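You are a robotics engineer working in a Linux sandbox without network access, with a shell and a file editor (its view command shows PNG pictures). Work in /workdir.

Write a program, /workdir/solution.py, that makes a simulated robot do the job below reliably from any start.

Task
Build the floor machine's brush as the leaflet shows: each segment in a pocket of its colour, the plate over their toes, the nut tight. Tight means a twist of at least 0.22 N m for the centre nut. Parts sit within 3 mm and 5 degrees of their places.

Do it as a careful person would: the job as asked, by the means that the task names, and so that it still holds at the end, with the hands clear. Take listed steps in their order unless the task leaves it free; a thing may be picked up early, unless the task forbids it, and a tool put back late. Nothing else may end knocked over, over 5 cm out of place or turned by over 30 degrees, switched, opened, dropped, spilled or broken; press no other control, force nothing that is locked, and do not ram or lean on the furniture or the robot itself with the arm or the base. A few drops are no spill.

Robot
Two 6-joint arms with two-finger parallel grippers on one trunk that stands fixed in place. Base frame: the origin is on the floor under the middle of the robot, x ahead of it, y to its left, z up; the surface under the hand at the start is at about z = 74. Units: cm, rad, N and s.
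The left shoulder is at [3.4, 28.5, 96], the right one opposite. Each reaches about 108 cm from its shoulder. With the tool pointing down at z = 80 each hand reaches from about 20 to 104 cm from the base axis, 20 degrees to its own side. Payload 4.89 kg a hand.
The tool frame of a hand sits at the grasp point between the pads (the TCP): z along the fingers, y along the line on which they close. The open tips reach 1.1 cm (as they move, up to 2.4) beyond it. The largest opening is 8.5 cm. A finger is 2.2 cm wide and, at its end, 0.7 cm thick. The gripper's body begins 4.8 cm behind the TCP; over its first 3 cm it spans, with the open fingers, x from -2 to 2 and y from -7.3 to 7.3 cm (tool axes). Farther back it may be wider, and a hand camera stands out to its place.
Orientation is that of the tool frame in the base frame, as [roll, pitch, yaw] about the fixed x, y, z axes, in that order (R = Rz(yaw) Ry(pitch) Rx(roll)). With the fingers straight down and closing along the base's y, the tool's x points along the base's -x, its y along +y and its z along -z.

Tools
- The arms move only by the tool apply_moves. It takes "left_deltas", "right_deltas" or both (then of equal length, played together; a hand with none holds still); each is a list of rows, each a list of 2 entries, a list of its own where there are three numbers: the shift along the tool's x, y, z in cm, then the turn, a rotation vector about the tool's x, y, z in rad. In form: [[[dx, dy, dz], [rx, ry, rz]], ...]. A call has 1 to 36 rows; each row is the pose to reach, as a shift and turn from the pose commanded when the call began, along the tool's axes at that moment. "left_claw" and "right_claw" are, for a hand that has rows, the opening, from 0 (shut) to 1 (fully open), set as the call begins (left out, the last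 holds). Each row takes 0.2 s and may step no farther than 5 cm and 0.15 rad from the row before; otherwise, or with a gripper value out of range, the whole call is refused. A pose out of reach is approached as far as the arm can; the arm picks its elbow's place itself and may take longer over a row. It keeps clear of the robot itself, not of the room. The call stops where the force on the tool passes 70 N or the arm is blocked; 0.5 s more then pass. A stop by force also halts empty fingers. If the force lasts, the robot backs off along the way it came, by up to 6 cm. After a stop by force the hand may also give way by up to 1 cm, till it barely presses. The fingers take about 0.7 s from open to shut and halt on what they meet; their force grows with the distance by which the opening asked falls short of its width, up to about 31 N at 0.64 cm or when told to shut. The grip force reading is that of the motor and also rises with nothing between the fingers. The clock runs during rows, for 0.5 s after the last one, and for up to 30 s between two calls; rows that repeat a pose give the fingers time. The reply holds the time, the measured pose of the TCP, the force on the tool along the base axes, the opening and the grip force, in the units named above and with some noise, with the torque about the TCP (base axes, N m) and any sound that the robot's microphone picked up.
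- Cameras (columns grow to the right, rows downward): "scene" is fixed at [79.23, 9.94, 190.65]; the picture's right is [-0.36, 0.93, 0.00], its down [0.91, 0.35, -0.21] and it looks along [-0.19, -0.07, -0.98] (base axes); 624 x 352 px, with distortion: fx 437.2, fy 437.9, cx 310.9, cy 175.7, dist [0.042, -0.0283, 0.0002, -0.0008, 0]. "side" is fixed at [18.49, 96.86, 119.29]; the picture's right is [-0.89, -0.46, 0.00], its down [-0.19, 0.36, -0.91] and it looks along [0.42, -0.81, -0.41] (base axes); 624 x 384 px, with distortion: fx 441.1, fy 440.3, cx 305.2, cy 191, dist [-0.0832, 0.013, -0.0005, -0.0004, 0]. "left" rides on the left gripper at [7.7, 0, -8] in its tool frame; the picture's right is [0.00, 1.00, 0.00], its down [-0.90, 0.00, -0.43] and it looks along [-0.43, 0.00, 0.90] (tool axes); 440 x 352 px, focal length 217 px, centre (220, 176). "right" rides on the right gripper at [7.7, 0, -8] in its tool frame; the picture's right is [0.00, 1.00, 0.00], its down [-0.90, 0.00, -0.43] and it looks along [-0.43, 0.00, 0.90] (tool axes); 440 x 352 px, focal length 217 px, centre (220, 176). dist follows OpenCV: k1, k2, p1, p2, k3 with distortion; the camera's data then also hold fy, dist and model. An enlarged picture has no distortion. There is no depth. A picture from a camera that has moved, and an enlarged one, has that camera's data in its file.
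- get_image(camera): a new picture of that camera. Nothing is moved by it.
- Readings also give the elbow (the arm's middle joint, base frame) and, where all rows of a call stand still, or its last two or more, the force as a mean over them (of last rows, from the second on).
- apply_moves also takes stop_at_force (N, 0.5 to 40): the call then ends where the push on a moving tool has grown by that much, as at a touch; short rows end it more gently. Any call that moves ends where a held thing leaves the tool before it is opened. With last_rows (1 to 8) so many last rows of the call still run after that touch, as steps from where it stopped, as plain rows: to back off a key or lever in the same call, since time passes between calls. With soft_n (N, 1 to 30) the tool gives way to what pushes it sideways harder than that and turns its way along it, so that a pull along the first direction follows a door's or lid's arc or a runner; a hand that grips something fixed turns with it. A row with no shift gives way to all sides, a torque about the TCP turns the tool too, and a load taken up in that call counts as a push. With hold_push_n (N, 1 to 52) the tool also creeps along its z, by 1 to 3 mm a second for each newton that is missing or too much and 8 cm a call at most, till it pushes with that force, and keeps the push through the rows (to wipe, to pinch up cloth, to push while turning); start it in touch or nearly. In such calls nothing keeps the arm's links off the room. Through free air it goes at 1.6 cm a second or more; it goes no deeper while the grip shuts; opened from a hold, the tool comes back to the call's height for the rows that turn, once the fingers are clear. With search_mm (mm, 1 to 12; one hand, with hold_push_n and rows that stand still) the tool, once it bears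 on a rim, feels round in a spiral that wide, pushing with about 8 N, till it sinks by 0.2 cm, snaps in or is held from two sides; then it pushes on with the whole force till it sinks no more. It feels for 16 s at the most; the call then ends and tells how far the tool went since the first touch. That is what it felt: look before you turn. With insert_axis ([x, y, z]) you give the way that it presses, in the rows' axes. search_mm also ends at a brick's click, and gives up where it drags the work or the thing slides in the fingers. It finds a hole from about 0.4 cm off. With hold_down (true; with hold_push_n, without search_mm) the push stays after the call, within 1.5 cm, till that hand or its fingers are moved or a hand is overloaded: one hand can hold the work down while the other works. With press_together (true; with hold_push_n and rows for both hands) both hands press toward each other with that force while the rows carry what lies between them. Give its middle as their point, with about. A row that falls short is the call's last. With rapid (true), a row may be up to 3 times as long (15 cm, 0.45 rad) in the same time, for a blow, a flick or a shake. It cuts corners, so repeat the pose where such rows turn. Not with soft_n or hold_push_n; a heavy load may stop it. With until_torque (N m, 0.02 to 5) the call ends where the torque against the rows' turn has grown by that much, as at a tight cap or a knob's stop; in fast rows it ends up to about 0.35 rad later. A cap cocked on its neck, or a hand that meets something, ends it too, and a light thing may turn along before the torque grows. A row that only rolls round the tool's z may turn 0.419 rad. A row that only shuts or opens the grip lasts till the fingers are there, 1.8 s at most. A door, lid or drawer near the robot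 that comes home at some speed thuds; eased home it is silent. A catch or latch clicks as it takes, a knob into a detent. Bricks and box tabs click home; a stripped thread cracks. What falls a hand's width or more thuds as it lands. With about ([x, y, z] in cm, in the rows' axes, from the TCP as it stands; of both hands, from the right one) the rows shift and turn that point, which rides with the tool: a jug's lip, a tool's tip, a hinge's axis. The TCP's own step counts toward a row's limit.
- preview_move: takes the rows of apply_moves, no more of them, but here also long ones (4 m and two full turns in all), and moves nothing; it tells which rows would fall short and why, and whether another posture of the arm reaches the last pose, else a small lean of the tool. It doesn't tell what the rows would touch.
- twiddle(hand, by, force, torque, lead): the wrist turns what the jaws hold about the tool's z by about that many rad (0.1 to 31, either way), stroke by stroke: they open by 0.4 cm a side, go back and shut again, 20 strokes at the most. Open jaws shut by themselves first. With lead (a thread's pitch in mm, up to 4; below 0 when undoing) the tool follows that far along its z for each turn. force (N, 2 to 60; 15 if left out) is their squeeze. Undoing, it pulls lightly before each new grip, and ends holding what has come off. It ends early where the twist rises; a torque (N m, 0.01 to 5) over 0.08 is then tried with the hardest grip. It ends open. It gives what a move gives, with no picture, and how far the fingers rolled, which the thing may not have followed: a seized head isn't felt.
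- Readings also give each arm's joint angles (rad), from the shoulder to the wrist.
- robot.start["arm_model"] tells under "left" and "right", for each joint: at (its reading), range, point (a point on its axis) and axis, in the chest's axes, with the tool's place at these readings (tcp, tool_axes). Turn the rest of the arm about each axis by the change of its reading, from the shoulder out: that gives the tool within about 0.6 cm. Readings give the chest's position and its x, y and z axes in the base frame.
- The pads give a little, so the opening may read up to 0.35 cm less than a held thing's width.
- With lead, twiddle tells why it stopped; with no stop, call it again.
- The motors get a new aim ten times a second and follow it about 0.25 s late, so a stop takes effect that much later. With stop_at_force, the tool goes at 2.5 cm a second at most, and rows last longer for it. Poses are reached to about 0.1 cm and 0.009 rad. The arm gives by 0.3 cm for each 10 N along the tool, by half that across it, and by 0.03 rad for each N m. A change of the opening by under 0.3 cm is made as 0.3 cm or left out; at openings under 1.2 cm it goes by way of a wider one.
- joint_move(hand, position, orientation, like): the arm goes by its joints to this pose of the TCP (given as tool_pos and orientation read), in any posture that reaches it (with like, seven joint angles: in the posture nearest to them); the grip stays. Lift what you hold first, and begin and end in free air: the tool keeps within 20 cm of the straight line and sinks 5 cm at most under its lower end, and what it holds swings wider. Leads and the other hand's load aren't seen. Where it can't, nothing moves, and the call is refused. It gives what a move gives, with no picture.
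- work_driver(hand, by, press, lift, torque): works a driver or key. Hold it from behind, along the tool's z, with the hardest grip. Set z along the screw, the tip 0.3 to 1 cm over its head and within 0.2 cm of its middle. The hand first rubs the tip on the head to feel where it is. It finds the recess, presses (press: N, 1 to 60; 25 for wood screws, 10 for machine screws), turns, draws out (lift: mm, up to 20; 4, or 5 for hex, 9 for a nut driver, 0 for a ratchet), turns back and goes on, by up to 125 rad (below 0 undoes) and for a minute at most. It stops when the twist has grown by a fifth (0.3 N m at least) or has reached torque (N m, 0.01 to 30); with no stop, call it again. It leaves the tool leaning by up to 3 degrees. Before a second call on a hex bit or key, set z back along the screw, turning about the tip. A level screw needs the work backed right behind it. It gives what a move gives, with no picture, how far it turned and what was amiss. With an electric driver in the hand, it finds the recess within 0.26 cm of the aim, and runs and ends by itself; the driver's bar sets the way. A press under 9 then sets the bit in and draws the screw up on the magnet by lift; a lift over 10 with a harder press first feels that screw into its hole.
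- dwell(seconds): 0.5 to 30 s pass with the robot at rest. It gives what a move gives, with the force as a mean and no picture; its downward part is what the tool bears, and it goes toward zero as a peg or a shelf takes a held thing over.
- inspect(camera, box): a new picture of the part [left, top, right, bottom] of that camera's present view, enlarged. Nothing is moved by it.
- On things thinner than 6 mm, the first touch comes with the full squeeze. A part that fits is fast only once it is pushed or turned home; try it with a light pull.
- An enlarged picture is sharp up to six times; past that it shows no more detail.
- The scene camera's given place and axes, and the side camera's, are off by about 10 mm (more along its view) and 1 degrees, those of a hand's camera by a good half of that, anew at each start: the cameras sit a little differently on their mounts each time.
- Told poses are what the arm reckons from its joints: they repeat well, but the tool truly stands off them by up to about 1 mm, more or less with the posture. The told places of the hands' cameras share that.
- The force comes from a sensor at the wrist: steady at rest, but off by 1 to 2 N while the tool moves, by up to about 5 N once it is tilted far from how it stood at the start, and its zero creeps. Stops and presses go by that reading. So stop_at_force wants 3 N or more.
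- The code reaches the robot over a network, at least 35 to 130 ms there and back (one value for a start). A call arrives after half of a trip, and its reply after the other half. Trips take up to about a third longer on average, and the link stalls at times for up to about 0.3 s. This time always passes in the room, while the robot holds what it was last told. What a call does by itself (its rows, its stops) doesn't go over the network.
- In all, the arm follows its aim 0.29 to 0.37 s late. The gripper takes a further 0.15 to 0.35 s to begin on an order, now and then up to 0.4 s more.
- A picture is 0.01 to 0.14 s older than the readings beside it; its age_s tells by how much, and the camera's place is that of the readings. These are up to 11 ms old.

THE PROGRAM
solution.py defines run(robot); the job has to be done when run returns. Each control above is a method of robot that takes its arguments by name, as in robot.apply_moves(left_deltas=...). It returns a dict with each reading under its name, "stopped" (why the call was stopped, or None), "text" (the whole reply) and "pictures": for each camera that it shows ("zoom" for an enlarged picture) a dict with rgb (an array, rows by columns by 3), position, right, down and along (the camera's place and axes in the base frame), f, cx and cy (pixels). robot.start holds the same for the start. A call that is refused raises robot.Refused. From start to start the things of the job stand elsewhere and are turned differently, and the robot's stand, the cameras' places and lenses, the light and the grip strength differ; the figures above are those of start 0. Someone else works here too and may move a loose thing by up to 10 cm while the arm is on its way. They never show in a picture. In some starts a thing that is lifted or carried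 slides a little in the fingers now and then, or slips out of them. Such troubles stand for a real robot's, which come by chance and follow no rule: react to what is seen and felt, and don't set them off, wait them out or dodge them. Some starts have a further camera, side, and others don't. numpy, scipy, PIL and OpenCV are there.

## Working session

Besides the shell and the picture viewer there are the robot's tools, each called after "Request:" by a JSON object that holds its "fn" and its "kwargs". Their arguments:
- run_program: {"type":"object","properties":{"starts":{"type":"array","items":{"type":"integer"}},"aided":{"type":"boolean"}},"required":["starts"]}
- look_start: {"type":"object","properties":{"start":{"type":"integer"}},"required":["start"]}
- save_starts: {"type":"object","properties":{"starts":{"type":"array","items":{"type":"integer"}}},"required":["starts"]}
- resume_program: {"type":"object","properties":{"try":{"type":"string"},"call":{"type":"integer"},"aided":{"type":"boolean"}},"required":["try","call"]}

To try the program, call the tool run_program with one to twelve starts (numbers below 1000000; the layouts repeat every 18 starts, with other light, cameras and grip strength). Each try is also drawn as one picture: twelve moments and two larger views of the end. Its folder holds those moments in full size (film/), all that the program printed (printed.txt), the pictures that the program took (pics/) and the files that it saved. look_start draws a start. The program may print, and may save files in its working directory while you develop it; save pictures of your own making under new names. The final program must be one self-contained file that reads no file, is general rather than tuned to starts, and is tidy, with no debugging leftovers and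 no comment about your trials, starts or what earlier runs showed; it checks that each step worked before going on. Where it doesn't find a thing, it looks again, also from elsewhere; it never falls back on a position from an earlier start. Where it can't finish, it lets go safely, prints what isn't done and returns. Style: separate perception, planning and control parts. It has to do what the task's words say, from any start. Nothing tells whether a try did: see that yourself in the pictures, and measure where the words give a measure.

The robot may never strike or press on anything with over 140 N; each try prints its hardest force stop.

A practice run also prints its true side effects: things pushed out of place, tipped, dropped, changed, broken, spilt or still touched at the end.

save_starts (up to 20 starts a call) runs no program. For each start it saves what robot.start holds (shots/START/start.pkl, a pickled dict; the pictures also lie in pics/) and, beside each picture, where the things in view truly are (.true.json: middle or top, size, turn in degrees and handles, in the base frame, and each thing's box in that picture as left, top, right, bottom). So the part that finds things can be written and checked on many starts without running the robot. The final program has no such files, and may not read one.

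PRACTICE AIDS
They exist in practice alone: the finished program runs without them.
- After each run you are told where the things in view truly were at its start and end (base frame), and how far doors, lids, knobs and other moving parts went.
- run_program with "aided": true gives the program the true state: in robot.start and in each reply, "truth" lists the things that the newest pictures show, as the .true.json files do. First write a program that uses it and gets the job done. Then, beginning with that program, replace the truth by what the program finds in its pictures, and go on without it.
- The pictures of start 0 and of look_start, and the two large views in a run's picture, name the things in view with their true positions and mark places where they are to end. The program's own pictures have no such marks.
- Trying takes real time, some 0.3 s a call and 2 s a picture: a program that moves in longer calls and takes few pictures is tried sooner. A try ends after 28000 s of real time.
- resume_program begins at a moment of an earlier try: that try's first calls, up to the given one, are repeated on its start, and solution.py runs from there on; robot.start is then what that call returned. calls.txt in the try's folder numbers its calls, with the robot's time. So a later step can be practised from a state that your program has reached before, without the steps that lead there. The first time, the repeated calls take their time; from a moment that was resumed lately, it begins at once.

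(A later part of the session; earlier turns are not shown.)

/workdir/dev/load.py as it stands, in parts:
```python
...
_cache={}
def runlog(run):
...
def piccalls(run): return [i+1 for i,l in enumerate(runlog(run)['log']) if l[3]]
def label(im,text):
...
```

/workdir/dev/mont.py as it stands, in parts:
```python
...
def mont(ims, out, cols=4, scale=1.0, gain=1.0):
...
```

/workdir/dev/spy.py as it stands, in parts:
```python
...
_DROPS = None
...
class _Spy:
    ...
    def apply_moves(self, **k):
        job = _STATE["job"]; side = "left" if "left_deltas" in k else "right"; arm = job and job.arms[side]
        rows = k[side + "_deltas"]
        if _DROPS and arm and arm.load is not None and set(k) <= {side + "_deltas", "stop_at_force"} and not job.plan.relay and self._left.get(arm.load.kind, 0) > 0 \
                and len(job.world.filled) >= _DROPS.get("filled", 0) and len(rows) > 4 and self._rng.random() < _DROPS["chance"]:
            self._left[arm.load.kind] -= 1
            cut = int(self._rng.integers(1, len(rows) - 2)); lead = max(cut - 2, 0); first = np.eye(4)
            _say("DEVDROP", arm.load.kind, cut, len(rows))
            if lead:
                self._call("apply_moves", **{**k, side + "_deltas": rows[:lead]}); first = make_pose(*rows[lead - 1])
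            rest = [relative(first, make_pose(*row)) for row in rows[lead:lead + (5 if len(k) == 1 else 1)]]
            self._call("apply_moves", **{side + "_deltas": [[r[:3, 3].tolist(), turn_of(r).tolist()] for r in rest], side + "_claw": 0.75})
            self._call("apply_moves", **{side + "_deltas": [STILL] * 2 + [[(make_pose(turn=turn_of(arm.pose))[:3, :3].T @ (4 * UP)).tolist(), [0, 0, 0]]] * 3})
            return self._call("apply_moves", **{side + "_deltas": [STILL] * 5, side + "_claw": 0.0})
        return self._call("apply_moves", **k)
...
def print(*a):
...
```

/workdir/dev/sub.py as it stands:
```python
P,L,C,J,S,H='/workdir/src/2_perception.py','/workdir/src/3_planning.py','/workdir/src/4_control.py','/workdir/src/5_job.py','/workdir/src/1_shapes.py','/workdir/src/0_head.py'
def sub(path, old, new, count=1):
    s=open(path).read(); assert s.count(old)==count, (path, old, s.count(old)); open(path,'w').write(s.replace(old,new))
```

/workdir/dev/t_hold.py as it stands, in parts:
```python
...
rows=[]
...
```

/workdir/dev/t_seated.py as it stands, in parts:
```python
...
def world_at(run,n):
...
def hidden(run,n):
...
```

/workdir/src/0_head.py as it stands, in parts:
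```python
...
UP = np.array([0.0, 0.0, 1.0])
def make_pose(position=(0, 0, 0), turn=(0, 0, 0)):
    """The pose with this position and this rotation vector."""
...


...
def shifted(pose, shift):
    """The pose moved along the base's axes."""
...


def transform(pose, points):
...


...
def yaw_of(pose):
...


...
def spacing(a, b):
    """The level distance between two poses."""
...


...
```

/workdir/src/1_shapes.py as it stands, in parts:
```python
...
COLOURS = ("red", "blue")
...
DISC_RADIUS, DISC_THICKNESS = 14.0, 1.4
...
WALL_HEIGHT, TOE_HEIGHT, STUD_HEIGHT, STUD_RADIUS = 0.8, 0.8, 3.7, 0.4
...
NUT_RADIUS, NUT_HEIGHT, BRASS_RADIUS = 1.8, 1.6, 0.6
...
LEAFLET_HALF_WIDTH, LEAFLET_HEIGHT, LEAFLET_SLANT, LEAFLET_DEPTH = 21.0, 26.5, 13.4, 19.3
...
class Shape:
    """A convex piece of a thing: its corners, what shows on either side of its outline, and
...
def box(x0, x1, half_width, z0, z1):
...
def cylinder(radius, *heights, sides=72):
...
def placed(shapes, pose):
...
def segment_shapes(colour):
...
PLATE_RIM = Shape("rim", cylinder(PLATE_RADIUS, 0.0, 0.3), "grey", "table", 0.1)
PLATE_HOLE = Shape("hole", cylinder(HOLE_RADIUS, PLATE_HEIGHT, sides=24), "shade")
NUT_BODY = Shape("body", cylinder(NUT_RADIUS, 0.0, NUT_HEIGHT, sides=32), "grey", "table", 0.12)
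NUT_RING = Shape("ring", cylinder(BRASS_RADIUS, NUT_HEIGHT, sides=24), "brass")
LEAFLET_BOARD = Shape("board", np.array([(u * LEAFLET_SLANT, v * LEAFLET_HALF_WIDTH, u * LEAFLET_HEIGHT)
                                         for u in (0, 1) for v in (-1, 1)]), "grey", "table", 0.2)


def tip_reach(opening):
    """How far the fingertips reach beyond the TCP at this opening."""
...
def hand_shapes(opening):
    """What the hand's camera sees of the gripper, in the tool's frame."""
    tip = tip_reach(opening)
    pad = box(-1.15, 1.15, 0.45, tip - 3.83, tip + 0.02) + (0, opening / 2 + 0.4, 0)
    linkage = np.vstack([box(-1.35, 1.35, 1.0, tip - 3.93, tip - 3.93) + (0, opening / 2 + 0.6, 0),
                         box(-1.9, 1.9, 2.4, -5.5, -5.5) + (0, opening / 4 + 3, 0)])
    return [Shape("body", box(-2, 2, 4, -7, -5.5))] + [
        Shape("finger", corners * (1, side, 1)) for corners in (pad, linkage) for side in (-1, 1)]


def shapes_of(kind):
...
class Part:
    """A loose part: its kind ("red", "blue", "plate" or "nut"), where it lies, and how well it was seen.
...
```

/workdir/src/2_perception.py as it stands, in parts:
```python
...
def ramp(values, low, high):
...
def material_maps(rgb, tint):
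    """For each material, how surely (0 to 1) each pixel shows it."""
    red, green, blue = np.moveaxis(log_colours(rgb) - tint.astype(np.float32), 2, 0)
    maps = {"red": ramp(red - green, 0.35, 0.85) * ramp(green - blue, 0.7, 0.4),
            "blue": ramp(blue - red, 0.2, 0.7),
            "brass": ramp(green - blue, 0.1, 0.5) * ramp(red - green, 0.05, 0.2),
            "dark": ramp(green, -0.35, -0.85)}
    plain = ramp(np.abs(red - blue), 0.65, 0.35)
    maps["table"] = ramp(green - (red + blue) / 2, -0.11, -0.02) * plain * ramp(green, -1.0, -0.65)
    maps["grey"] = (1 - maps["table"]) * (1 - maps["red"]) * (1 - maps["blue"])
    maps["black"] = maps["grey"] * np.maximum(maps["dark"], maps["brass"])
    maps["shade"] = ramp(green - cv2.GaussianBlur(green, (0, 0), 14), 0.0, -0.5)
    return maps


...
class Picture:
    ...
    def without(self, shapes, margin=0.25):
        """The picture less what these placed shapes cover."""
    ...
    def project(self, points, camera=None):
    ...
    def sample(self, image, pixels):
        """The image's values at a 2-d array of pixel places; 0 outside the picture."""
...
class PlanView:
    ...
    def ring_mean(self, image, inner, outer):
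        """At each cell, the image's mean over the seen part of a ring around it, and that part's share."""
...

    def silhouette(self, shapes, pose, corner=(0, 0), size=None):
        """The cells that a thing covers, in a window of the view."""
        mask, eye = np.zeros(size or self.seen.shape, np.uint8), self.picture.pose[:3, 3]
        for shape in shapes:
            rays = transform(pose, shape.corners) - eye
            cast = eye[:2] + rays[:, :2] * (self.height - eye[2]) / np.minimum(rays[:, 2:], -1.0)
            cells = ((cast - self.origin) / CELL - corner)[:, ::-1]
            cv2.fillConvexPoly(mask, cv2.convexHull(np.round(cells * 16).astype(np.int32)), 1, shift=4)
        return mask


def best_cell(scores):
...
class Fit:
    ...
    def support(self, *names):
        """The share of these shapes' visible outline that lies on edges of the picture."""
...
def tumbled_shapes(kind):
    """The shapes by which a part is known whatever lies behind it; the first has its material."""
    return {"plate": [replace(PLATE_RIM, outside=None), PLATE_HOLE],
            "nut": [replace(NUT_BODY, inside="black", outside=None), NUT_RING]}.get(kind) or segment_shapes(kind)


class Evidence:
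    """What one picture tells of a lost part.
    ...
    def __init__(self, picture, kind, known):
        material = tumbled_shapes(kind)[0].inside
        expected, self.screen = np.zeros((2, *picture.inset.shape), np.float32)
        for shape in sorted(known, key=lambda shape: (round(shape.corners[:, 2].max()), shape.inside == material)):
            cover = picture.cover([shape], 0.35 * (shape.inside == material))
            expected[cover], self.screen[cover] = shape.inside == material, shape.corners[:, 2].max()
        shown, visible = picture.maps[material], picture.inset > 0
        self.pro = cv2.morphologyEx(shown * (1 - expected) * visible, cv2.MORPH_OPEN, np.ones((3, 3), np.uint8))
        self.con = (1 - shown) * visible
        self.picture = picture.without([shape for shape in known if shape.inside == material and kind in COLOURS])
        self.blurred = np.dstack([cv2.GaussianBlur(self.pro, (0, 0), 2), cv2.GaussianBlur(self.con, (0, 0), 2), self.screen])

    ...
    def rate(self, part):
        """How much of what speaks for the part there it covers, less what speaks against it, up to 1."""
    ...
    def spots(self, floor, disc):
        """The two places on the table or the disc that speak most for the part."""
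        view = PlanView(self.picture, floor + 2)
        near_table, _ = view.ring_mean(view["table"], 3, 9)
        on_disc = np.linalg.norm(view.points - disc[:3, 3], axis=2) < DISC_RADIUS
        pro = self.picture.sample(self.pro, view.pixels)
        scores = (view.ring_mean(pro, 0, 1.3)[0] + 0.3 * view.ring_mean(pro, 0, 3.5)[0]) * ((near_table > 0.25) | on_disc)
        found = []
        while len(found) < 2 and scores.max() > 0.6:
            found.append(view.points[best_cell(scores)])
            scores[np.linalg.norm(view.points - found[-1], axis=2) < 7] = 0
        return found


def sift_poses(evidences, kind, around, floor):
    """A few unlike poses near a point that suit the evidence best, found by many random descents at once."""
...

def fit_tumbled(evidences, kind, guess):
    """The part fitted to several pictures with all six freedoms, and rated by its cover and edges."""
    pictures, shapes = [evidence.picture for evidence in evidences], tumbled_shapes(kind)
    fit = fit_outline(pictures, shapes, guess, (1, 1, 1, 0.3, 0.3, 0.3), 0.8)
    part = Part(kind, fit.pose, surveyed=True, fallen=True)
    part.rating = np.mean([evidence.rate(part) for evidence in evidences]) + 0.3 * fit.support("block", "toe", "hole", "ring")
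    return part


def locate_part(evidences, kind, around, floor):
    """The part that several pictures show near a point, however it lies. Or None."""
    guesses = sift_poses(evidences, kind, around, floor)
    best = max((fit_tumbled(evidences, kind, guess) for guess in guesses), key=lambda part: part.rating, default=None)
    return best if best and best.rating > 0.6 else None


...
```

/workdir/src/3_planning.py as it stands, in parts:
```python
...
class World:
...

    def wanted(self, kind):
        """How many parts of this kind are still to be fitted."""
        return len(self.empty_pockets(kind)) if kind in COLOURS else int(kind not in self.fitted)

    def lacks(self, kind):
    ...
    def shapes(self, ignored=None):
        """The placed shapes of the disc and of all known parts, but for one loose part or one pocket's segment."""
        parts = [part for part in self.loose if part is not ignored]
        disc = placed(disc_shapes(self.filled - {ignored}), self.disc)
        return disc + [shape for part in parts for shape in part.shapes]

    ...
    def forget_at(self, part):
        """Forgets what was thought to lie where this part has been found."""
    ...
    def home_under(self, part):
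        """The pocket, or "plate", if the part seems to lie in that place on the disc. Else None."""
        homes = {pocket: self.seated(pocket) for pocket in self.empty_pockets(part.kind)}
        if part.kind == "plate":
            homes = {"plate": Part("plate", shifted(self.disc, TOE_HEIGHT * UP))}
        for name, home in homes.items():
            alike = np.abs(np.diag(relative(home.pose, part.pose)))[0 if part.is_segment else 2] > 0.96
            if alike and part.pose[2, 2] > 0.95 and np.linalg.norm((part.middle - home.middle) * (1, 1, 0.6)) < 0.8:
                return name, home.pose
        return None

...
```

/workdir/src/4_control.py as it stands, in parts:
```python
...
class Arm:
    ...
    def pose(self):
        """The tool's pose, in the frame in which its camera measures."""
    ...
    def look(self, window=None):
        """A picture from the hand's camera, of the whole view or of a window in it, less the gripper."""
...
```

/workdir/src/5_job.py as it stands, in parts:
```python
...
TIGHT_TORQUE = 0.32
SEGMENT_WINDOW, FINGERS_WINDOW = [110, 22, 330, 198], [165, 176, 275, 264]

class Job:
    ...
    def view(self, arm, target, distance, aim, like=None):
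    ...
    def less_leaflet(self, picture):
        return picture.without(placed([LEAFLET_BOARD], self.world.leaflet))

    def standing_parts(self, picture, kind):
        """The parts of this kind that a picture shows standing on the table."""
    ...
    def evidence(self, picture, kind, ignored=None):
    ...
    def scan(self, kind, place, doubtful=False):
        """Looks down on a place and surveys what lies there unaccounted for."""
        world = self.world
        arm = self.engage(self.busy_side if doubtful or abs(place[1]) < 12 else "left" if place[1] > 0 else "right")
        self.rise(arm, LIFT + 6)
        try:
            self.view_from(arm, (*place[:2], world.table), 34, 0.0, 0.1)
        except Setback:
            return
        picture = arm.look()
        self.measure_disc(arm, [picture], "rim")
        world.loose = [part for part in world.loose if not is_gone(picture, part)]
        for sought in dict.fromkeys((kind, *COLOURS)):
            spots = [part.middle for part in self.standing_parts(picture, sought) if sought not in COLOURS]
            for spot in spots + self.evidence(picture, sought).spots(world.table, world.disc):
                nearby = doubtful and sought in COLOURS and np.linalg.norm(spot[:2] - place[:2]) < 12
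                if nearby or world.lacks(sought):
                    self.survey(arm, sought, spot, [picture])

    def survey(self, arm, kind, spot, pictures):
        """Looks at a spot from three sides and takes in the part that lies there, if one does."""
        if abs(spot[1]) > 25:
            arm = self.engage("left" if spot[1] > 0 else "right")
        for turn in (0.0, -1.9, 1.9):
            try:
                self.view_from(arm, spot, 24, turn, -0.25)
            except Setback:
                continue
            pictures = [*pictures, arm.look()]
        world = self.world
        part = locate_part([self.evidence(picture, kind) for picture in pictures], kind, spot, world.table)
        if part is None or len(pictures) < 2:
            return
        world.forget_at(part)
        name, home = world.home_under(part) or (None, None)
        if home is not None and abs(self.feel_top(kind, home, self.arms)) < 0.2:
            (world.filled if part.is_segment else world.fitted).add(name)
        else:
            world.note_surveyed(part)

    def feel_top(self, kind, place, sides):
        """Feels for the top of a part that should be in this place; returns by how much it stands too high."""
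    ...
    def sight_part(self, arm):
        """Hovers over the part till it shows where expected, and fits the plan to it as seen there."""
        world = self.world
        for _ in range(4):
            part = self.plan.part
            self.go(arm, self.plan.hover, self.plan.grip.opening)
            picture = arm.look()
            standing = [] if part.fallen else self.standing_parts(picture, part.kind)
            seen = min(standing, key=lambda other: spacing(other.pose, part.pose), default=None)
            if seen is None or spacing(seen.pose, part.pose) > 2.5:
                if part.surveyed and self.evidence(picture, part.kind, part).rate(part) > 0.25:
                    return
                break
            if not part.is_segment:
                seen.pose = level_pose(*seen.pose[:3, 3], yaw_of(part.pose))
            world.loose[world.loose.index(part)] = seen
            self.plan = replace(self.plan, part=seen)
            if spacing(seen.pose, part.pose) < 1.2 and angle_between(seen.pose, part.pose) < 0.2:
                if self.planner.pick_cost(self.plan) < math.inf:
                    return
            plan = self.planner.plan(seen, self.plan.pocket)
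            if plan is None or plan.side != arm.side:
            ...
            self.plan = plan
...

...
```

View /workdir/view/m.png

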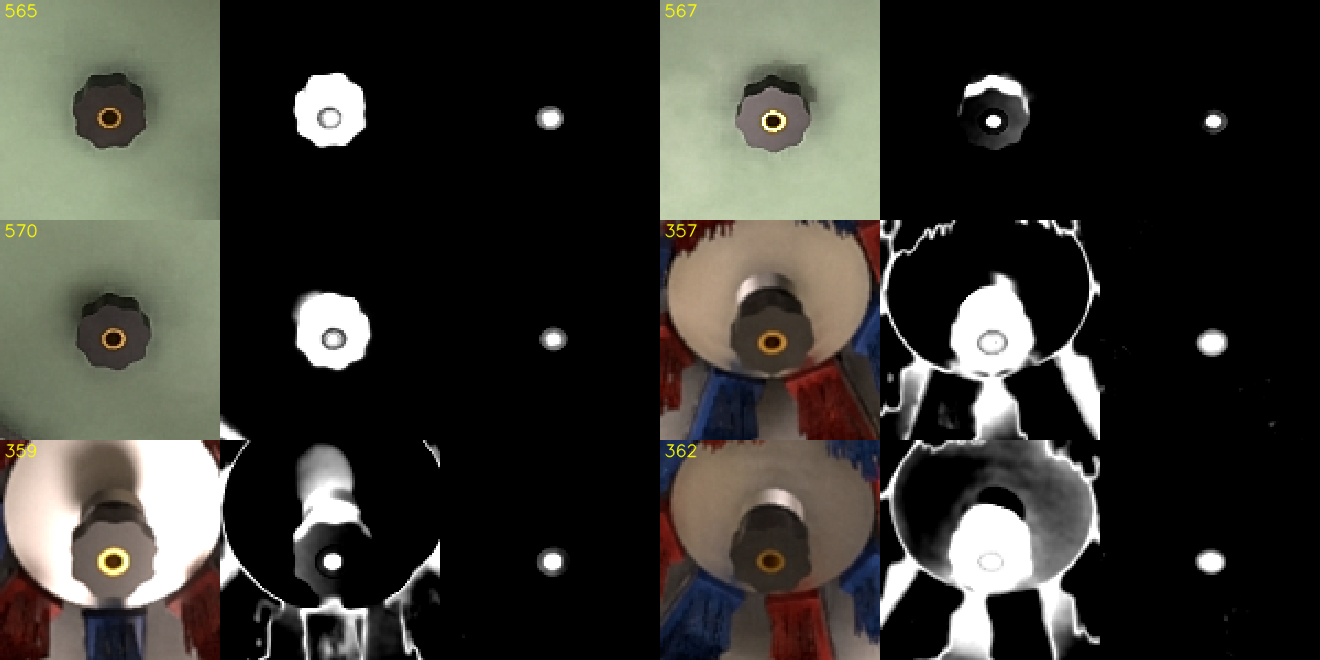

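```bash
cd /workdir && cat > /tmp/e.py <<'EOF'
exec(open('dev/sub.py').read())
sub(P,'''ramp(green - blue, 0.1, 0.5) * ramp(red - green, 0.05, 0.2),''','''ramp(green - blue, 0.1, 0.5) * ramp(red - green, 0.0, 0.12),''')
sub(P,'''    maps["table"] = ramp(green - (red + blue) / 2, -0.11, -0.02) * plain * ramp(green, -1.0, -0.65)
''','''    greenness = green - (red + blue) / 2
    maps["table"] = ramp(greenness, -0.11, -0.02) * plain * ramp(green, -1.0, -0.65)
''')
sub(P,'''    maps["black"] = maps["grey"] * np.maximum(maps["dark"], maps["brass"])
    maps["shade"] = ramp(green - cv2.GaussianBlur(green, (0, 0), 14), 0.0, -0.5)
''','''    bore = 6 * greenness - green
    maps["bore"] = ramp(bore - cv2.GaussianBlur(bore, (0, 0), 14), 0.0, 0.4)
''')
sub(P,'''    """For each material, how surely (0 to 1) each pixel shows it."""''','''    """For each material, how surely (0 to 1) each pixel shows it.

    The plate's bore mirrors the table, so it is greener or darker than what surrounds it.
    """''')
sub(S,'sides=24), "shade")','sides=24), "bore")')
sub(P,'''    return {"plate": [replace(PLATE_RIM, outside=None), PLATE_HOLE],
            "nut": [replace(NUT_BODY, inside="black", outside=None), NUT_RING]}.get(kind) or segment_shapes(kind)
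''','''    return [replace(shape, outside=None) for shape in shapes_of(kind)] + [PLATE_HOLE] * (kind == "plate")
''')
sub(P,'''        self.con = (1 - shown) * visible
''','''        self.pro += 4 * (picture.maps["brass"] > 0.8) * visible * (kind == "nut")
        self.con = (1 - shown) * visible
''')
sub(P,'''        near_table, _ = view.ring_mean(view["table"], 3, 9)
        on_disc = np.linalg.norm(view.points - disc[:3, 3], axis=2) < DISC_RADIUS
        pro = self.picture.sample(self.pro, view.pixels)
        scores = (view.ring_mean(pro, 0, 1.3)[0] + 0.3 * view.ring_mean(pro, 0, 3.5)[0]) * ((near_table > 0.25) | on_disc)
''','''        on_disc = np.linalg.norm(view.points - disc[:3, 3], axis=2) < DISC_RADIUS
        pro = self.picture.sample(self.pro, view.pixels) * (view.table_top() | on_disc)
        scores = view.ring_mean(pro, 0, 1.3)[0] + 0.3 * view.ring_mean(pro, 0, 3.5)[0]
''')
sub(P,'''    def silhouette(self, shapes, pose, corner=(0, 0), size=None):''','''    def table_top(self):
        """The cells within the outline of all that is seen of the table."""
        mask = cv2.erode(np.uint8(self["table"] > 0.8), np.ones((7, 7), np.uint8))
        if mask.any():
            cv2.fillConvexPoly(mask, cv2.convexHull(cv2.findNonZero(mask)), 1)
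        return mask > 0

    def silhouette(self, shapes, pose, corner=(0, 0), size=None):''')
sub(P,'''def fit_tumbled(evidences, kind, guess):''','''def ring_poses(pictures, around):
    """Upright and leaning poses of the nut that put its ring where the pictures agree best on brass."""
    grid = around + np.mgrid[-6:6:0.25, -6:6:0.25, -3:7:0.25].reshape(3, 48, -1).transpose(1, 2, 0)
    brass = sum(picture.sample(cv2.GaussianBlur(picture.maps["brass"], (0, 0), 2), picture.project(grid))
                for picture in pictures)
    leans = [np.zeros(3), *cylinder(0.6, 0, sides=6)]
    return [make_pose(grid[best_cell(brass)], lean) @ make_pose((0, 0, -NUT_HEIGHT)) for lean in leans]


def fit_tumbled(evidences, kind, guess):''')
sub(P,'''    guesses = sift_poses(evidences, kind, around, floor)
''','''    guesses = sift_poses(evidences, kind, around, floor)
    if kind == "nut":
        guesses += ring_poses([evidence.picture for evidence in evidences], around)
''')
sub(L,'''    def wanted(self, kind):''','''    def clamping_plate(self):
        return Part("plate", shifted(self.disc, TOE_HEIGHT * UP))

    def wanted(self, kind):''')
sub(L,'''        parts = [part for part in self.loose if part is not ignored]
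        disc''','''        parts = [part for part in self.loose if part is not ignored] + [self.clamping_plate()] * bool(self.fitted)
        disc''')
sub(L,'''{"plate": Part("plate", shifted(self.disc, TOE_HEIGHT * UP))}''','''{"plate": self.clamping_plate()}''')
EOF
python /tmp/e.py && cat > dev/t_survey.py <<'EOF'
__name__='x'; exec(open('/workdir/dev/t_seated.py').read())
# replay of scans and surveys for the kinds named: t_survey.py plate,nut RUN...
kinds=sys.argv[1].split(',')
def truth_of(run,n,kind,near):
    best=None
    for l in runlog(run)['log'][:n][::-1]:
        ts=[t for t in (l[2].get('truth') or []) if (kind if kind not in COLOURS else 'segment') in t['name']] if l[3] else []
        if ts: t=min(ts,key=lambda t:np.hypot(*(np.array(t['centre'][:2])-near[:2]))); return t['centre'],t['yaw'],t['tilt']
def ev(w,p,kind): return Evidence(p.without(placed([LEAFLET_BOARD],w.leaflet)),kind,w.shapes())
for run in sys.argv[2:]:
    lines=open(sorted(glob.glob(f'/workdir/runs/{run}*/trace.txt'),key=len)[0]).read().split('\n'); pc=piccalls(run); scan=None; print('==',run)
    for i,l in enumerate(lines):
        m=re.match(r'\[(\d+) \d+s\] (SCAN|SURVEY) (\w+) \[([^\]]*)\]',l)
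        if not m or m[3] not in kinds: continue
        n,kind,spot=int(m[1]),m[3],np.array(m[4].split(),float)
        if m[2]=='SCAN':
            scan=min(k for k in pc if k>n); w=world_at(run,scan); e=ev(w,hidden(run,scan)[1],kind); spots=e.spots(w.table,w.disc); tr=truth_of(run,scan,kind,spot)
            print(scan,'scan',kind,np.round(spots,0)[...,:2].tolist() if spots else [],tr, round(e.rate(w.clamping_plate()),2) if kind=='plate' else '')
        else:
            end=int(next(x for x in lines[i:] if 'LOCATED' in x)[1:].split()[0]); ns=[k for k in pc if n<k<=end]; w=world_at(run,end); tr=truth_of(run,end,kind,spot)
            if not (np.hypot(*(spot[:2]-tr[0][:2]))<7 or any(np.linalg.norm(s-spot)<5 for s in spots)): continue
            evs=[ev(w,hidden(run,k)[1],kind) for k in [scan]+ns]; q=locate_part(evs,kind,spot,w.table)
            print('   survey',end,spot,q and (transform(q.pose,[0,0,2.55 if q.is_segment else 0.8]).round(2),round(math.degrees(yaw_of(q.pose))),round(math.degrees(math.acos(min(1,q.pose[2,2])))),round(q.rating,2)),tr)
EOF
time python dev/t_survey.py plate,nut 014_start1 014_start13 014_start0 014_start2 014_start14 014_start16 014_start17 014_start7 2>&1 | cut -c1-170
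```

```text
== 014_start1
193 scan plate [[96.0, 1.0], [89.0, 4.0]] ([88.1, 19.0, 74.8], 20.0, 0) 0.0
   survey 200 [88.1 19.  74.1] None ([88.1, 19.0, 74.8], 20.0, 0)
214 scan plate [[90.0, 4.0], [97.0, 0.0]] ([88.1, 19.0, 74.8], 20.0, 0) 0.0
   survey 221 [88.1 19.  74.1] None ([88.1, 19.0, 74.8], 20.0, 0)
235 scan plate [[91.0, 4.0], [84.0, 7.0]] ([88.2, 19.0, 74.8], 19.0, 0) 0.0
   survey 242 [88.1 19.  74.1] None ([88.2, 19.0, 74.8], 19.0, 0)
282 scan nut [[78.0, 6.0], [77.0, -1.0]] ([62.3, -3.6, 79.3], 65.0, 0) 
   survey 289 [78.5  5.8 76. ] None ([62.3, -3.6, 79.3], 65.0, 0)
300 scan nut [[94.0, 7.0], [84.0, 8.0]] ([62.3, -3.6, 79.3], 65.0, 0) 
316 scan nut [[81.0, 9.0], [76.0, 36.0]] ([62.3, -3.6, 79.3], 65.0, 0) 
333 scan nut [[100.0, 34.0], [95.0, 10.0]] ([62.3, -3.6, 79.3], 65.0, 0) 
   survey 340 [99.8 34.  76. ] None ([62.3, -3.6, 79.3], 65.0, 0)
348 scan nut [[95.0, 10.0], [94.0, 3.0]] ([62.3, -3.6, 79.3], 65.0, 0) 
   survey 355 [95.2 10.2 76. ] None ([62.3, -3.6, 79.3], 65.0, 0)
   survey 362 [60.8 -4.2 76. ] None ([62.3, -3.6, 79.3], 65.0, 0)
365 scan nut [[74.0, -28.0], [70.0, -23.0]] ([62.3, -3.6, 79.3], 65.0, 0) 
   survey 372 [ 74.5 -28.5  76. ] None ([62.3, -3.6, 79.3], 65.0, 0)
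   survey 379 [63.  -1.5 76. ] (array([62.94, -3.79, 79.33]), 4, 44, np.float64(0.65)) ([62.3, -3.6, 79.3], 65.0, 0)
382 scan nut [[94.0, -29.0], [71.0, -58.0]] ([62.3, -3.6, 79.3], 65.0, 0) 
   survey 389 [ 71.2 -57.8  76. ] None ([62.3, -3.6, 79.3], 65.0, 0)
398 scan nut [[92.0, -28.0], [98.0, -30.0]] ([62.3, -3.6, 79.3], 65.0, 0) 
413 scan nut [[73.0, 2.0]] ([62.3, -3.6, 79.3], 65.0, 0) 
429 scan nut [[79.0, 6.0], [78.0, -1.0]] ([62.3, -3.6, 79.3], 65.0, 0) 
   survey 436 [78.8  6.2 76. ] None ([62.3, -3.6, 79.3], 65.0, 0)
447 scan nut [[50.0, -22.0], [66.0, -5.0]] ([62.3, -3.6, 79.3], 65.0, 0) 
   survey 461 [64.5 -5.5 76. ] (array([62.73, -4.11, 79.92]), -1, 10, np.float64(0.67)) ([62.3, -3.6, 79.3], 65.0, 0)
   survey 468 [62.4 -3.6 78.4] (array([62.28, -3.91, 80.51]), -5, 25, np.float32(0.64)) ([62.3, -3.6, 79.3], 65.0, 0)
== 014_start13
186 scan plate [[72.0, 8.0], [67.0, 2.0]] ([68.4, 5.4, 81.3], -88.0, 0) -0.54
   survey 193 [72.   7.5 76. ] None ([68.4, 5.4, 81.3], -88.0, 0)
214 scan plate [[88.0, 28.0], [67.0, 21.0]] ([68.1, 21.0, 74.8], -133.0, 0) -0.1
   survey 221 [68.  20.9 74.1] None ([68.1, 21.0, 74.8], -133.0, 0)
234 scan plate [[67.0, 21.0], [87.0, 19.0]] ([68.1, 21.0, 74.8], -132.0, 0) -0.1
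   survey 241 [68.1 20.9 74.1] None ([68.1, 21.0, 74.8], -132.0, 0)
255 scan plate [[67.0, 20.0], [84.0, 19.0]] ([68.1, 21.1, 74.8], -133.0, 0) -0.09
   survey 262 [68.1 21.  74.1] None ([68.1, 21.1, 74.8], -133.0, 0)
366 scan nut [[80.0, 9.0], [85.0, 4.0]] ([63.4, -1.4, 79.3], 43.0, 0) 
   survey 373 [79.5  9.2 76. ] None ([63.4, -1.4, 79.3], 43.0, 0)
384 scan nut [[74.0, 26.0], [85.0, 37.0]] ([63.4, -1.4, 79.3], 43.0, 0) 
   survey 391 [74.5 26.  76. ] None ([63.4, -1.4, 79.3], 43.0, 0)
   survey 398 [84.8 37.2 76. ] None ([63.4, -1.4, 79.3], 43.0, 0)
400 scan nut [[71.0, 55.0], [88.0, 21.0]] ([63.4, -1.4, 79.3], 43.0, 0) 
   survey 407 [71. 55. 76.] None ([63.4, -1.4, 79.3], 43.0, 0)
417 scan nut [[93.0, 18.0], [99.0, 56.0]] ([63.4, -1.4, 79.3], 43.0, 0) 
   survey 424 [99.  56.2 76. ] None ([63.4, -1.4, 79.3], 43.0, 0)
434 scan nut [[101.0, 31.0], [100.0, 20.0]] ([63.4, -1.4, 79.3], 43.0, 0) 
   survey 448 [100.8  30.8  76. ] None ([63.4, -1.4, 79.3], 43.0, 0)
451 scan nut [[74.0, -19.0], [77.0, -25.0]] ([63.4, -1.4, 79.3], 43.0, 0) 
   survey 458 [ 73.5 -19.   76. ] None ([63.4, -1.4, 79.3], 43.0, 0)
   survey 465 [64.   0.8 76. ] None ([63.4, -1.4, 79.3], 43.0, 0)
468 scan nut [[92.0, -19.0], [76.0, -55.0]] ([63.4, -1.4, 79.3], 43.0, 0) 
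   survey 475 [ 75.5 -55.   76. ] None ([63.4, -1.4, 79.3], 43.0, 0)
484 scan nut [[98.0, -52.0], [90.0, -20.0]] ([63.4, -1.4, 79.3], 43.0, 0) 
   survey 491 [ 97.5 -52.2  76. ] None ([63.4, -1.4, 79.3], 43.0, 0)
500 scan nut [[97.0, -19.0], [101.0, -28.0]] ([63.4, -1.4, 79.3], 43.0, 0) 
516 scan nut [[83.0, 5.0], [77.0, 8.0]] ([63.4, -1.4, 79.3], 43.0, 0) 
   survey 523 [83.2  4.8 76. ] None ([63.4, -1.4, 79.3], 43.0, 0)
534 scan nut [[68.0, -3.0], [78.0, 0.0]] ([63.4, -1.4, 79.3], 43.0, 0) 
   survey 541 [75.  -0.8 76. ] None ([63.4, -1.4, 79.3], 43.0, 0)
   survey 548 [66.2 -5.2 76. ] (array([63.04, -1.74, 79.44]), 8, 48, np.float32(0.79)) ([63.4, -1.4, 79.3], 43.0, 0)
563 scan nut [[56.0, -24.0], [87.0, -47.0]] ([56.1, -23.8, 74.8], 34.0, 0) 
   survey 570 [ 56.1 -23.9  74.8] (array([ 56.11, -23.91,  74.82]), 9, 10, np.float32(0.84)) ([56.1, -23.8, 74.8], 34.0, 0)
== 014_start0
188 scan plate [[70.0, 1.0], [75.0, 6.0]] ([54.9, 7.7, 77.0], 76.0, 0) 0.92
   survey 195 [69.8  0.8 76. ] None ([54.9, 7.7, 77.0], 76.0, 0)
216 scan plate [] ([54.9, 7.7, 77.0], 76.0, 0) 0.0
== 014_start2
216 scan plate [[91.0, -8.0], [81.0, -2.0]] ([77.4, 0.7, 77.0], 163.0, 0) 0.89
236 scan plate [] ([77.4, 0.7, 77.0], 163.0, 0) 0.0
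265 scan plate [] ([77.4, 0.7, 77.0], 163.0, 0) 0.0
== 014_start14
228 scan plate [[79.0, -6.0], [82.0, 0.0]] ([61.7, 3.9, 77.0], -91.0, 0) 0.89
== 014_start16
186 scan plate [[78.0, -21.0], [76.0, -28.0]] ([61.6, -12.3, 77.0], -89.0, 0) 0.9
206 scan plate [] ([61.6, -12.3, 77.0], -89.0, 0) 0.0
== 014_start17
187 scan plate [[75.0, -16.0], [78.0, -10.0]] ([58.4, -2.7, 77.0], -81.0, 0) 0.88
208 scan plate [] ([58.4, -2.7, 77.0], -81.0, 0) 0.0
228 scan plate [] ([58.4, -2.7, 77.0], -81.0, 0) 0.0
== 014_start7
178 scan plate [[96.0, 5.0], [91.0, 21.0]] ([92.9, 21.6, 74.8], -132.0, 0) 0.0
   survey 185 [92.8 21.5 74.1] None ([92.9, 21.6, 74.8], -132.0, 0)
217 scan plate [[96.0, 5.0], [91.0, 22.0]] ([92.1, 21.1, 74.8], -131.0, 0) -0.21
   survey 224 [92.1 21.  74.1] None ([92.1, 21.1, 74.8], -131.0, 0)
244 scan plate [[91.0, -18.0], [80.0, -9.0]] ([75.5, -8.9, 77.0], -130.0, 0) 0.9
264 scan plate [] ([75.5, -8.9, 77.0], -130.0, 0) 0.0
real	0m35.198s
user	0m34.988s
sys	0m1.049s
```

```bash
cd /workdir && sed -i 's/^def ev(w,p,kind): return/def ev(w,p,kind):\n    if kind not in COLOURS: w.loose=[q for q in w.loose if q.kind!=kind]\n    return/' dev/t_survey.py && cat > /tmp/a.py <<'EOF'
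__name__='x'; exec(open('/workdir/dev/t_seated.py').read())
ims=[]
for r,n,kind in (('014_start1',282,'nut'),('014_start1',333,'nut'),('014_start13',384,'nut'),('014_start13',484,'nut')):
    rgb,p,t=hidden(r,n); w=world_at(r,n); w.loose=[]; e=Evidence(p.without(placed([LEAFLET_BOARD],w.leaflet)),kind,w.shapes())
    im=np.clip(rgb*1.3,0,255).astype(np.uint8); o=im.copy(); o[...,0]=np.maximum(o[...,0]*0.4,np.clip(e.pro,0,1)*255); o[...,1:]=o[...,1:]*0.5; o[e.picture.inset==0]//=3
    for s in e.spots(w.table,w.disc): cv2.circle(o,tuple(p.project(s).astype(int).tolist()),6,(255,255,0),1)
    ims+=[label(im,n),o]
mont(ims,'/workdir/view/m.png',cols=4)
EOF
python /tmp/a.py
```

```text
(no output)
```

View /workdir/view/m.png

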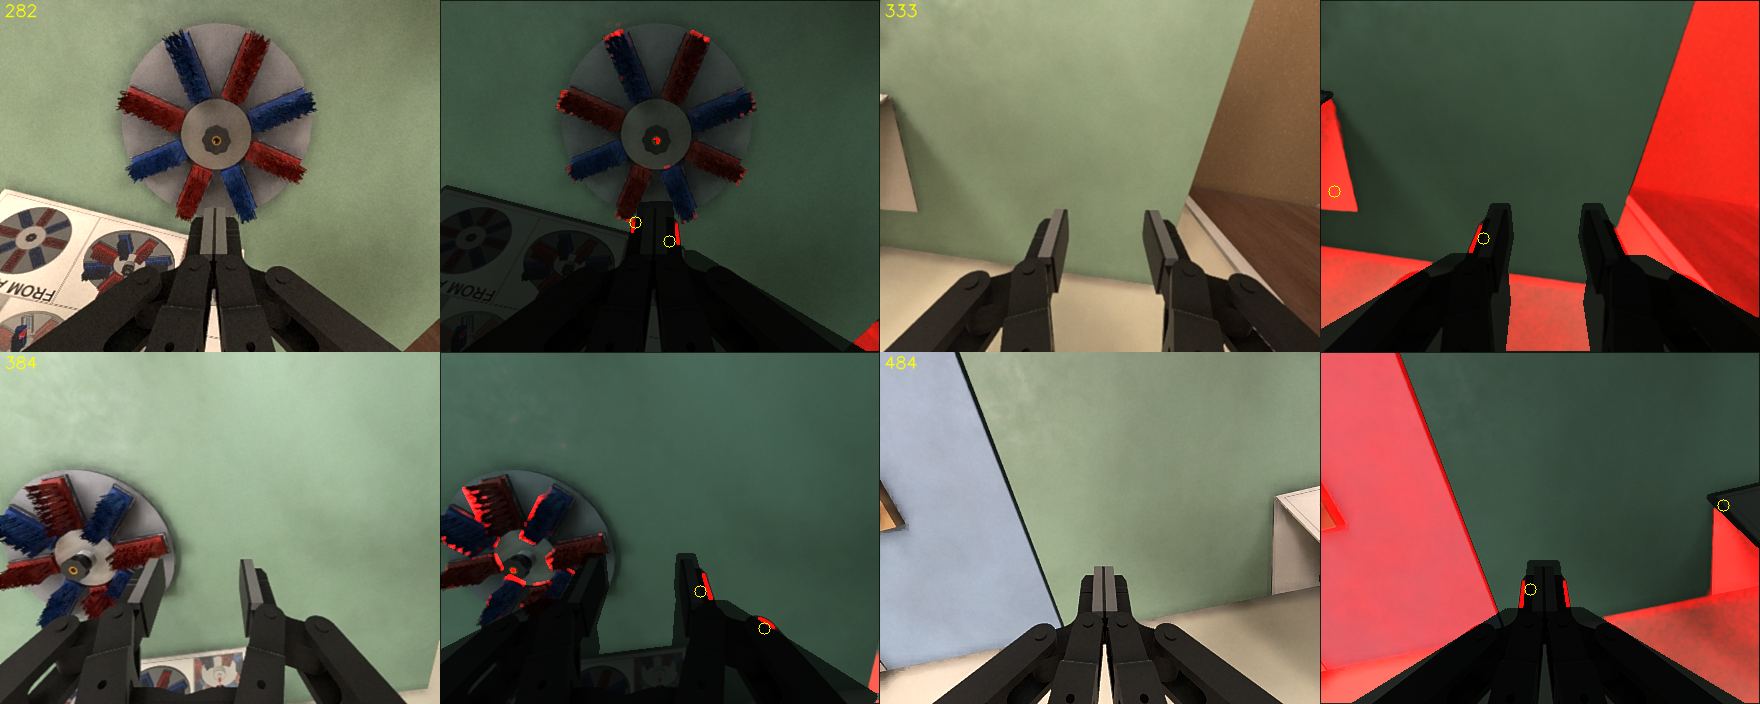

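```bash
cd /workdir && cat > /tmp/e.py <<'EOF'
exec(open('dev/sub.py').read())
sub(S,'''    linkage = np.vstack([box(-1.35, 1.35, 1.0, tip - 3.93, tip - 3.93) + (0, opening / 2 + 0.6, 0),
                         box(-1.9, 1.9, 2.4, -5.5, -5.5) + (0, opening / 4 + 3, 0)])
''','''    back = box(-0.9, 0.9, 0.5, tip - 3.83, tip - 0.9) + (0, opening / 2 + 0.8, 0)
    linkage = np.vstack([box(-1.35, 1.35, 1.15, tip - 3.93, tip - 3.93) + (0, opening / 2 + 0.75, 0),
                         box(-1.9, 1.9, 2.4, -5.5, -5.5) + (0, opening / 4 + 3, 0)])
''')
sub(S,"for corners in (pad, linkage) for","for corners in (pad, back, linkage) for")
sub(S,'''"grey", "table", 0.2)

''','''"grey", "table", 0.2)
LEAFLET_BULK = Shape("bulk", np.vstack([LEAFLET_BOARD.corners, box(0, LEAFLET_DEPTH, LEAFLET_HALF_WIDTH, 0, 0)]))

''')
sub(J,"picture.without(placed([LEAFLET_BOARD], self.world.leaflet))","picture.without(placed([LEAFLET_BULK], self.world.leaflet))")
sub(P,'''        scores = view.ring_mean(pro, 0, 1.3)[0] + 0.3 * view.ring_mean(pro, 0, 3.5)[0]
''','''        scores = np.multiply(*view.ring_mean(pro, 0, 1.3)) + 0.3 * view.ring_mean(pro, 0, 3.5)[0]
''')
sub(P,"self.pro += 4 * (picture","self.pro += 6 * (picture")
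sub(P,'''    part.rating = np.mean([evidence.rate(part) for evidence in evidences]) + 0.3 * fit.support("block", "toe", "hole", "ring")
''','''    edges = 0.3 * fit.support("block", "toe", "hole") + 0.6 * fit.support("ring")
    part.rating = np.mean([evidence.rate(part) for evidence in evidences]) + edges
''')
sub(P,"best.rating > 0.6 else None","best.rating > (0.6 if best.is_segment else 0.75) else None")
sub(J,'''SEGMENT_WINDOW, FINGERS_WINDOW = [110, 22, 330, 198], [165, 176, 275, 264]''','''SEGMENT_WINDOW, FINGERS_WINDOW, NUT_WINDOW = [110, 22, 330, 198], [165, 176, 275, 264], [140, 70, 300, 198]''')
sub(J,'''        for sought in dict.fromkeys((kind, *COLOURS)):
            spots = [part.middle for part in self.standing_parts(picture, sought) if sought not in COLOURS]
            for spot in spots + self.evidence(picture, sought).spots(world.table, world.disc):
''','''        for sought in dict.fromkeys((kind, *COLOURS)):
            evidence = self.evidence(picture, sought)
            if sought == "plate" and world.lacks(sought) and evidence.rate(world.clamping_plate()) > 0.4:
                self.take_in(replace(world.clamping_plate(), surveyed=True, fallen=True))
            spots = [part.middle for part in self.standing_parts(picture, sought) if sought not in COLOURS]
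            for spot in spots + evidence.spots(world.table, world.disc):
''')
sub(J,'''            pictures = [*pictures, arm.look()]
        world = self.world
        part = locate_part([self.evidence(picture, kind) for picture in pictures], kind, spot, world.table)
        if part is None or len(pictures) < 2:
            return
        world.forget_at(part)
        name, home = world.home_under(part) or (None, None)
        if home is not None and abs(self.feel_top(kind, home, self.arms)) < 0.2:
''','''            pictures = [*pictures, arm.look(NUT_WINDOW if kind == "nut" else None)]
        if len(pictures) > 1:
            part = locate_part([self.evidence(picture, kind) for picture in pictures], kind, spot, self.world.table)
            if part is not None:
                self.take_in(part)

    def take_in(self, part):
        """Notes a part that was found: as fitted if it looks and feels to be in its place, else as loose."""
        world = self.world
        world.forget_at(part)
        name, home = world.home_under(part) or (None, None)
        if home is not None and abs(self.feel_top(part.kind, home, self.arms)) < 0.2:
''')
sub(J,'''                if part.surveyed and self.evidence(picture, part.kind, part).rate(part) > 0.25:
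                    return
''','''                least = 0.25 if part.is_segment else -0.2
                if part.surveyed and self.evidence(picture, part.kind, part).rate(part) > least:
                    return
''')
sub('/workdir/dev/spy.py','''            cut = int(self._rng.integers(1, len(rows) - 2)); lead''','''            cut = int(self._rng.integers(1, len(rows) - 2))
            if _over: cut = int(self._rng.choice(_over))
            lead''')
sub('/workdir/dev/spy.py','''        if _DROPS and arm and arm.load is not None and set(k)''','''        _over = [i for i, row in enumerate(rows[:-2]) if i and 4 < spacing(arm.pose @ make_pose(*row), job.world.disc) < 17] if _DROPS and arm and arm.load is not None else []
        if _DROPS and arm and arm.load is not None and set(k)''')
sub('/workdir/dev/spy.py','''self._rng.random() < _DROPS["chance"]:''','''self._rng.random() < _DROPS["over" if _over else "chance"]:''')
EOF
python /tmp/e.py && sed -i 's/LEAFLET_BOARD/LEAFLET_BULK/' dev/t_survey.py && python dev/t_survey.py plate,nut 014_start1 014_start13 014_start0 014_start7 2>&1 | cut -c1-150 | grep -v "scan nut \[\] "; cat dev/t_hold.py
```

```text
== 014_start1
193 scan plate [[86.0, 20.0]] ([88.1, 19.0, 74.8], 20.0, 0) 0.0
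   survey 200 [88.1 19.  74.1] (array([88.13, 19.05, 74.79]), -125, 1, np.float32(1.25)) ([88.1, 19.0, 74.8], 20.0, 0)
214 scan plate [[86.0, 20.0]] ([88.1, 19.0, 74.8], 20.0, 0) 0.0
   survey 221 [88.1 19.  74.1] (array([88.12, 19.01, 74.79]), -6, 1, np.float32(1.26)) ([88.1, 19.0, 74.8], 20.0, 0)
235 scan plate [[87.0, 20.0]] ([88.2, 19.0, 74.8], 19.0, 0) 0.0
   survey 242 [88.1 19.  74.1] (array([88.15, 18.99, 74.82]), 114, 1, np.float32(1.26)) ([88.2, 19.0, 74.8], 19.0, 0)
282 scan nut [[64.0, -3.0]] ([62.3, -3.6, 79.3], 65.0, 0) 
300 scan nut [[65.0, -8.0], [52.0, -8.0]] ([62.3, -3.6, 79.3], 65.0, 0) 
348 scan nut [[66.0, -2.0]] ([62.3, -3.6, 79.3], 65.0, 0) 
   survey 362 [60.8 -4.2 76. ] None ([62.3, -3.6, 79.3], 65.0, 0)
365 scan nut [[65.0, -0.0]] ([62.3, -3.6, 79.3], 65.0, 0) 
   survey 379 [63.  -1.5 76. ] None ([62.3, -3.6, 79.3], 65.0, 0)
   survey 461 [64.5 -5.5 76. ] None ([62.3, -3.6, 79.3], 65.0, 0)
   survey 468 [62.4 -3.6 78.4] None ([62.3, -3.6, 79.3], 65.0, 0)
== 014_start13
186 scan plate [[72.0, 8.0], [67.0, 2.0]] ([68.4, 5.4, 81.3], -88.0, 0) -0.54
   survey 193 [72.   7.5 76. ] (array([68.32,  5.35, 81.28]), -170, 1, np.float32(1.21)) ([68.4, 5.4, 81.3], -88.0, 0)
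214 scan plate [[67.0, 22.0], [54.0, 3.0]] ([68.1, 21.0, 74.8], -133.0, 0) -0.1
   survey 221 [68.  20.9 74.1] (array([68.05, 20.99, 74.76]), 31, 1, np.float32(1.25)) ([68.1, 21.0, 74.8], -133.0, 0)
234 scan plate [[67.0, 21.0], [54.0, 3.0]] ([68.1, 21.0, 74.8], -132.0, 0) -0.1
   survey 241 [68.1 20.9 74.1] (array([68.07, 21.  , 74.82]), 93, 1, np.float32(1.25)) ([68.1, 21.0, 74.8], -132.0, 0)
255 scan plate [[67.0, 20.0]] ([68.1, 21.1, 74.8], -133.0, 0) -0.09
   survey 262 [68.1 21.  74.1] (array([68.09, 21.07, 74.79]), 75, 1, np.float32(1.25)) ([68.1, 21.1, 74.8], -133.0, 0)
384 scan nut [[66.0, -5.0], [54.0, -6.0]] ([63.4, -1.4, 79.3], 43.0, 0) 
434 scan nut [[66.0, -0.0]] ([63.4, -1.4, 79.3], 43.0, 0) 
451 scan nut [[66.0, 2.0]] ([63.4, -1.4, 79.3], 43.0, 0) 
   survey 465 [64.   0.8 76. ] None ([63.4, -1.4, 79.3], 43.0, 0)
534 scan nut [[67.0, -3.0]] ([63.4, -1.4, 79.3], 43.0, 0) 
   survey 548 [66.2 -5.2 76. ] (array([63.  , -1.68, 79.39]), 7, 48, np.float32(0.82)) ([63.4, -1.4, 79.3], 43.0, 0)
563 scan nut [[56.0, -24.0]] ([56.1, -23.8, 74.8], 34.0, 0) 
   survey 570 [ 56.1 -23.9  74.8] (array([ 56.11, -23.91,  74.82]), 9, 10, np.float32(0.85)) ([56.1, -23.8, 74.8], 34.0, 0)
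== 014_start0
188 scan plate [[58.0, 5.0]] ([54.9, 7.7, 77.0], 76.0, 0) 0.92
216 scan plate [] ([54.9, 7.7, 77.0], 76.0, 0) 0.0
== 014_start7
178 scan plate [[91.0, 21.0]] ([92.9, 21.6, 74.8], -132.0, 0) 0.0
   survey 185 [92.8 21.5 74.1] (array([92.8 , 21.54, 74.8 ]), -74, 1, np.float32(1.26)) ([92.9, 21.6, 74.8], -132.0, 0)
217 scan plate [[91.0, 22.0]] ([92.1, 21.1, 74.8], -131.0, 0) -0.21
   survey 224 [92.1 21.  74.1] (array([92.07, 21.04, 74.79]), 62, 1, np.float32(1.26)) ([92.1, 21.1, 74.8], -131.0, 0)
244 scan plate [[80.0, -9.0]] ([75.5, -8.9, 77.0], -130.0, 0) 0.9
264 scan plate [] ([75.5, -8.9, 77.0], -130.0, 0) 0.0
__name__='x'
exec(open('/workdir/dev/t_seated.py').read())
rows=[]
for run in sys.argv[1:]:
    for line in open(glob.glob(f'/workdir/runs/{run}*/trace.txt')[0]):
        m=re.match(r'\[(\d+) \d+s\] held \[(.*?)\] (\S+) \((.*?)\) \(\[(.*?)\], (\S+), (\d+)',line)
        if not m: continue
        n=int(m[1]); D=runlog(run)
        if D['log'][n-1][1].get('box')!=SEGMENT_WINDOW: continue
        rgb,p,T=hidden(run,n); x,y,z,yaw=map(float,m[4].split(',')); true=np.array(eval('['+m[5]+']'))
        guess=level_pose(x,y,z,math.radians(yaw)); side=D['log'][n-1][1]['camera']
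        mid=p.cover(placed(segment_shapes('red'),guess)); kind=max(COLOURS,key=lambda c:p.maps[c][mid].mean())
        fit=fit_outline([p],segment_shapes(kind),guess,(0.5,0.5,0.5,0,0,0),0.5)
        fit2=fit_outline([p],segment_shapes(kind),guess,(0.5,0.5,0.5,0,0.1,0),0.5)
        toe=(np.linalg.inv(p.tool)@guess)[0,0]
        print(run,n,side[0],kind[0],'toe' if toe>0 else 'heel',m[2],m[3],'| fit',show(relative(guess,fit.pose))[:3].round(2),round(fit.support('block','toe'),2),'| pitch',show(relative(guess,fit2.pose))[[0,2,4]].round(2),'| true dz',round(true[2]-2.55-z,2),m[7])
```

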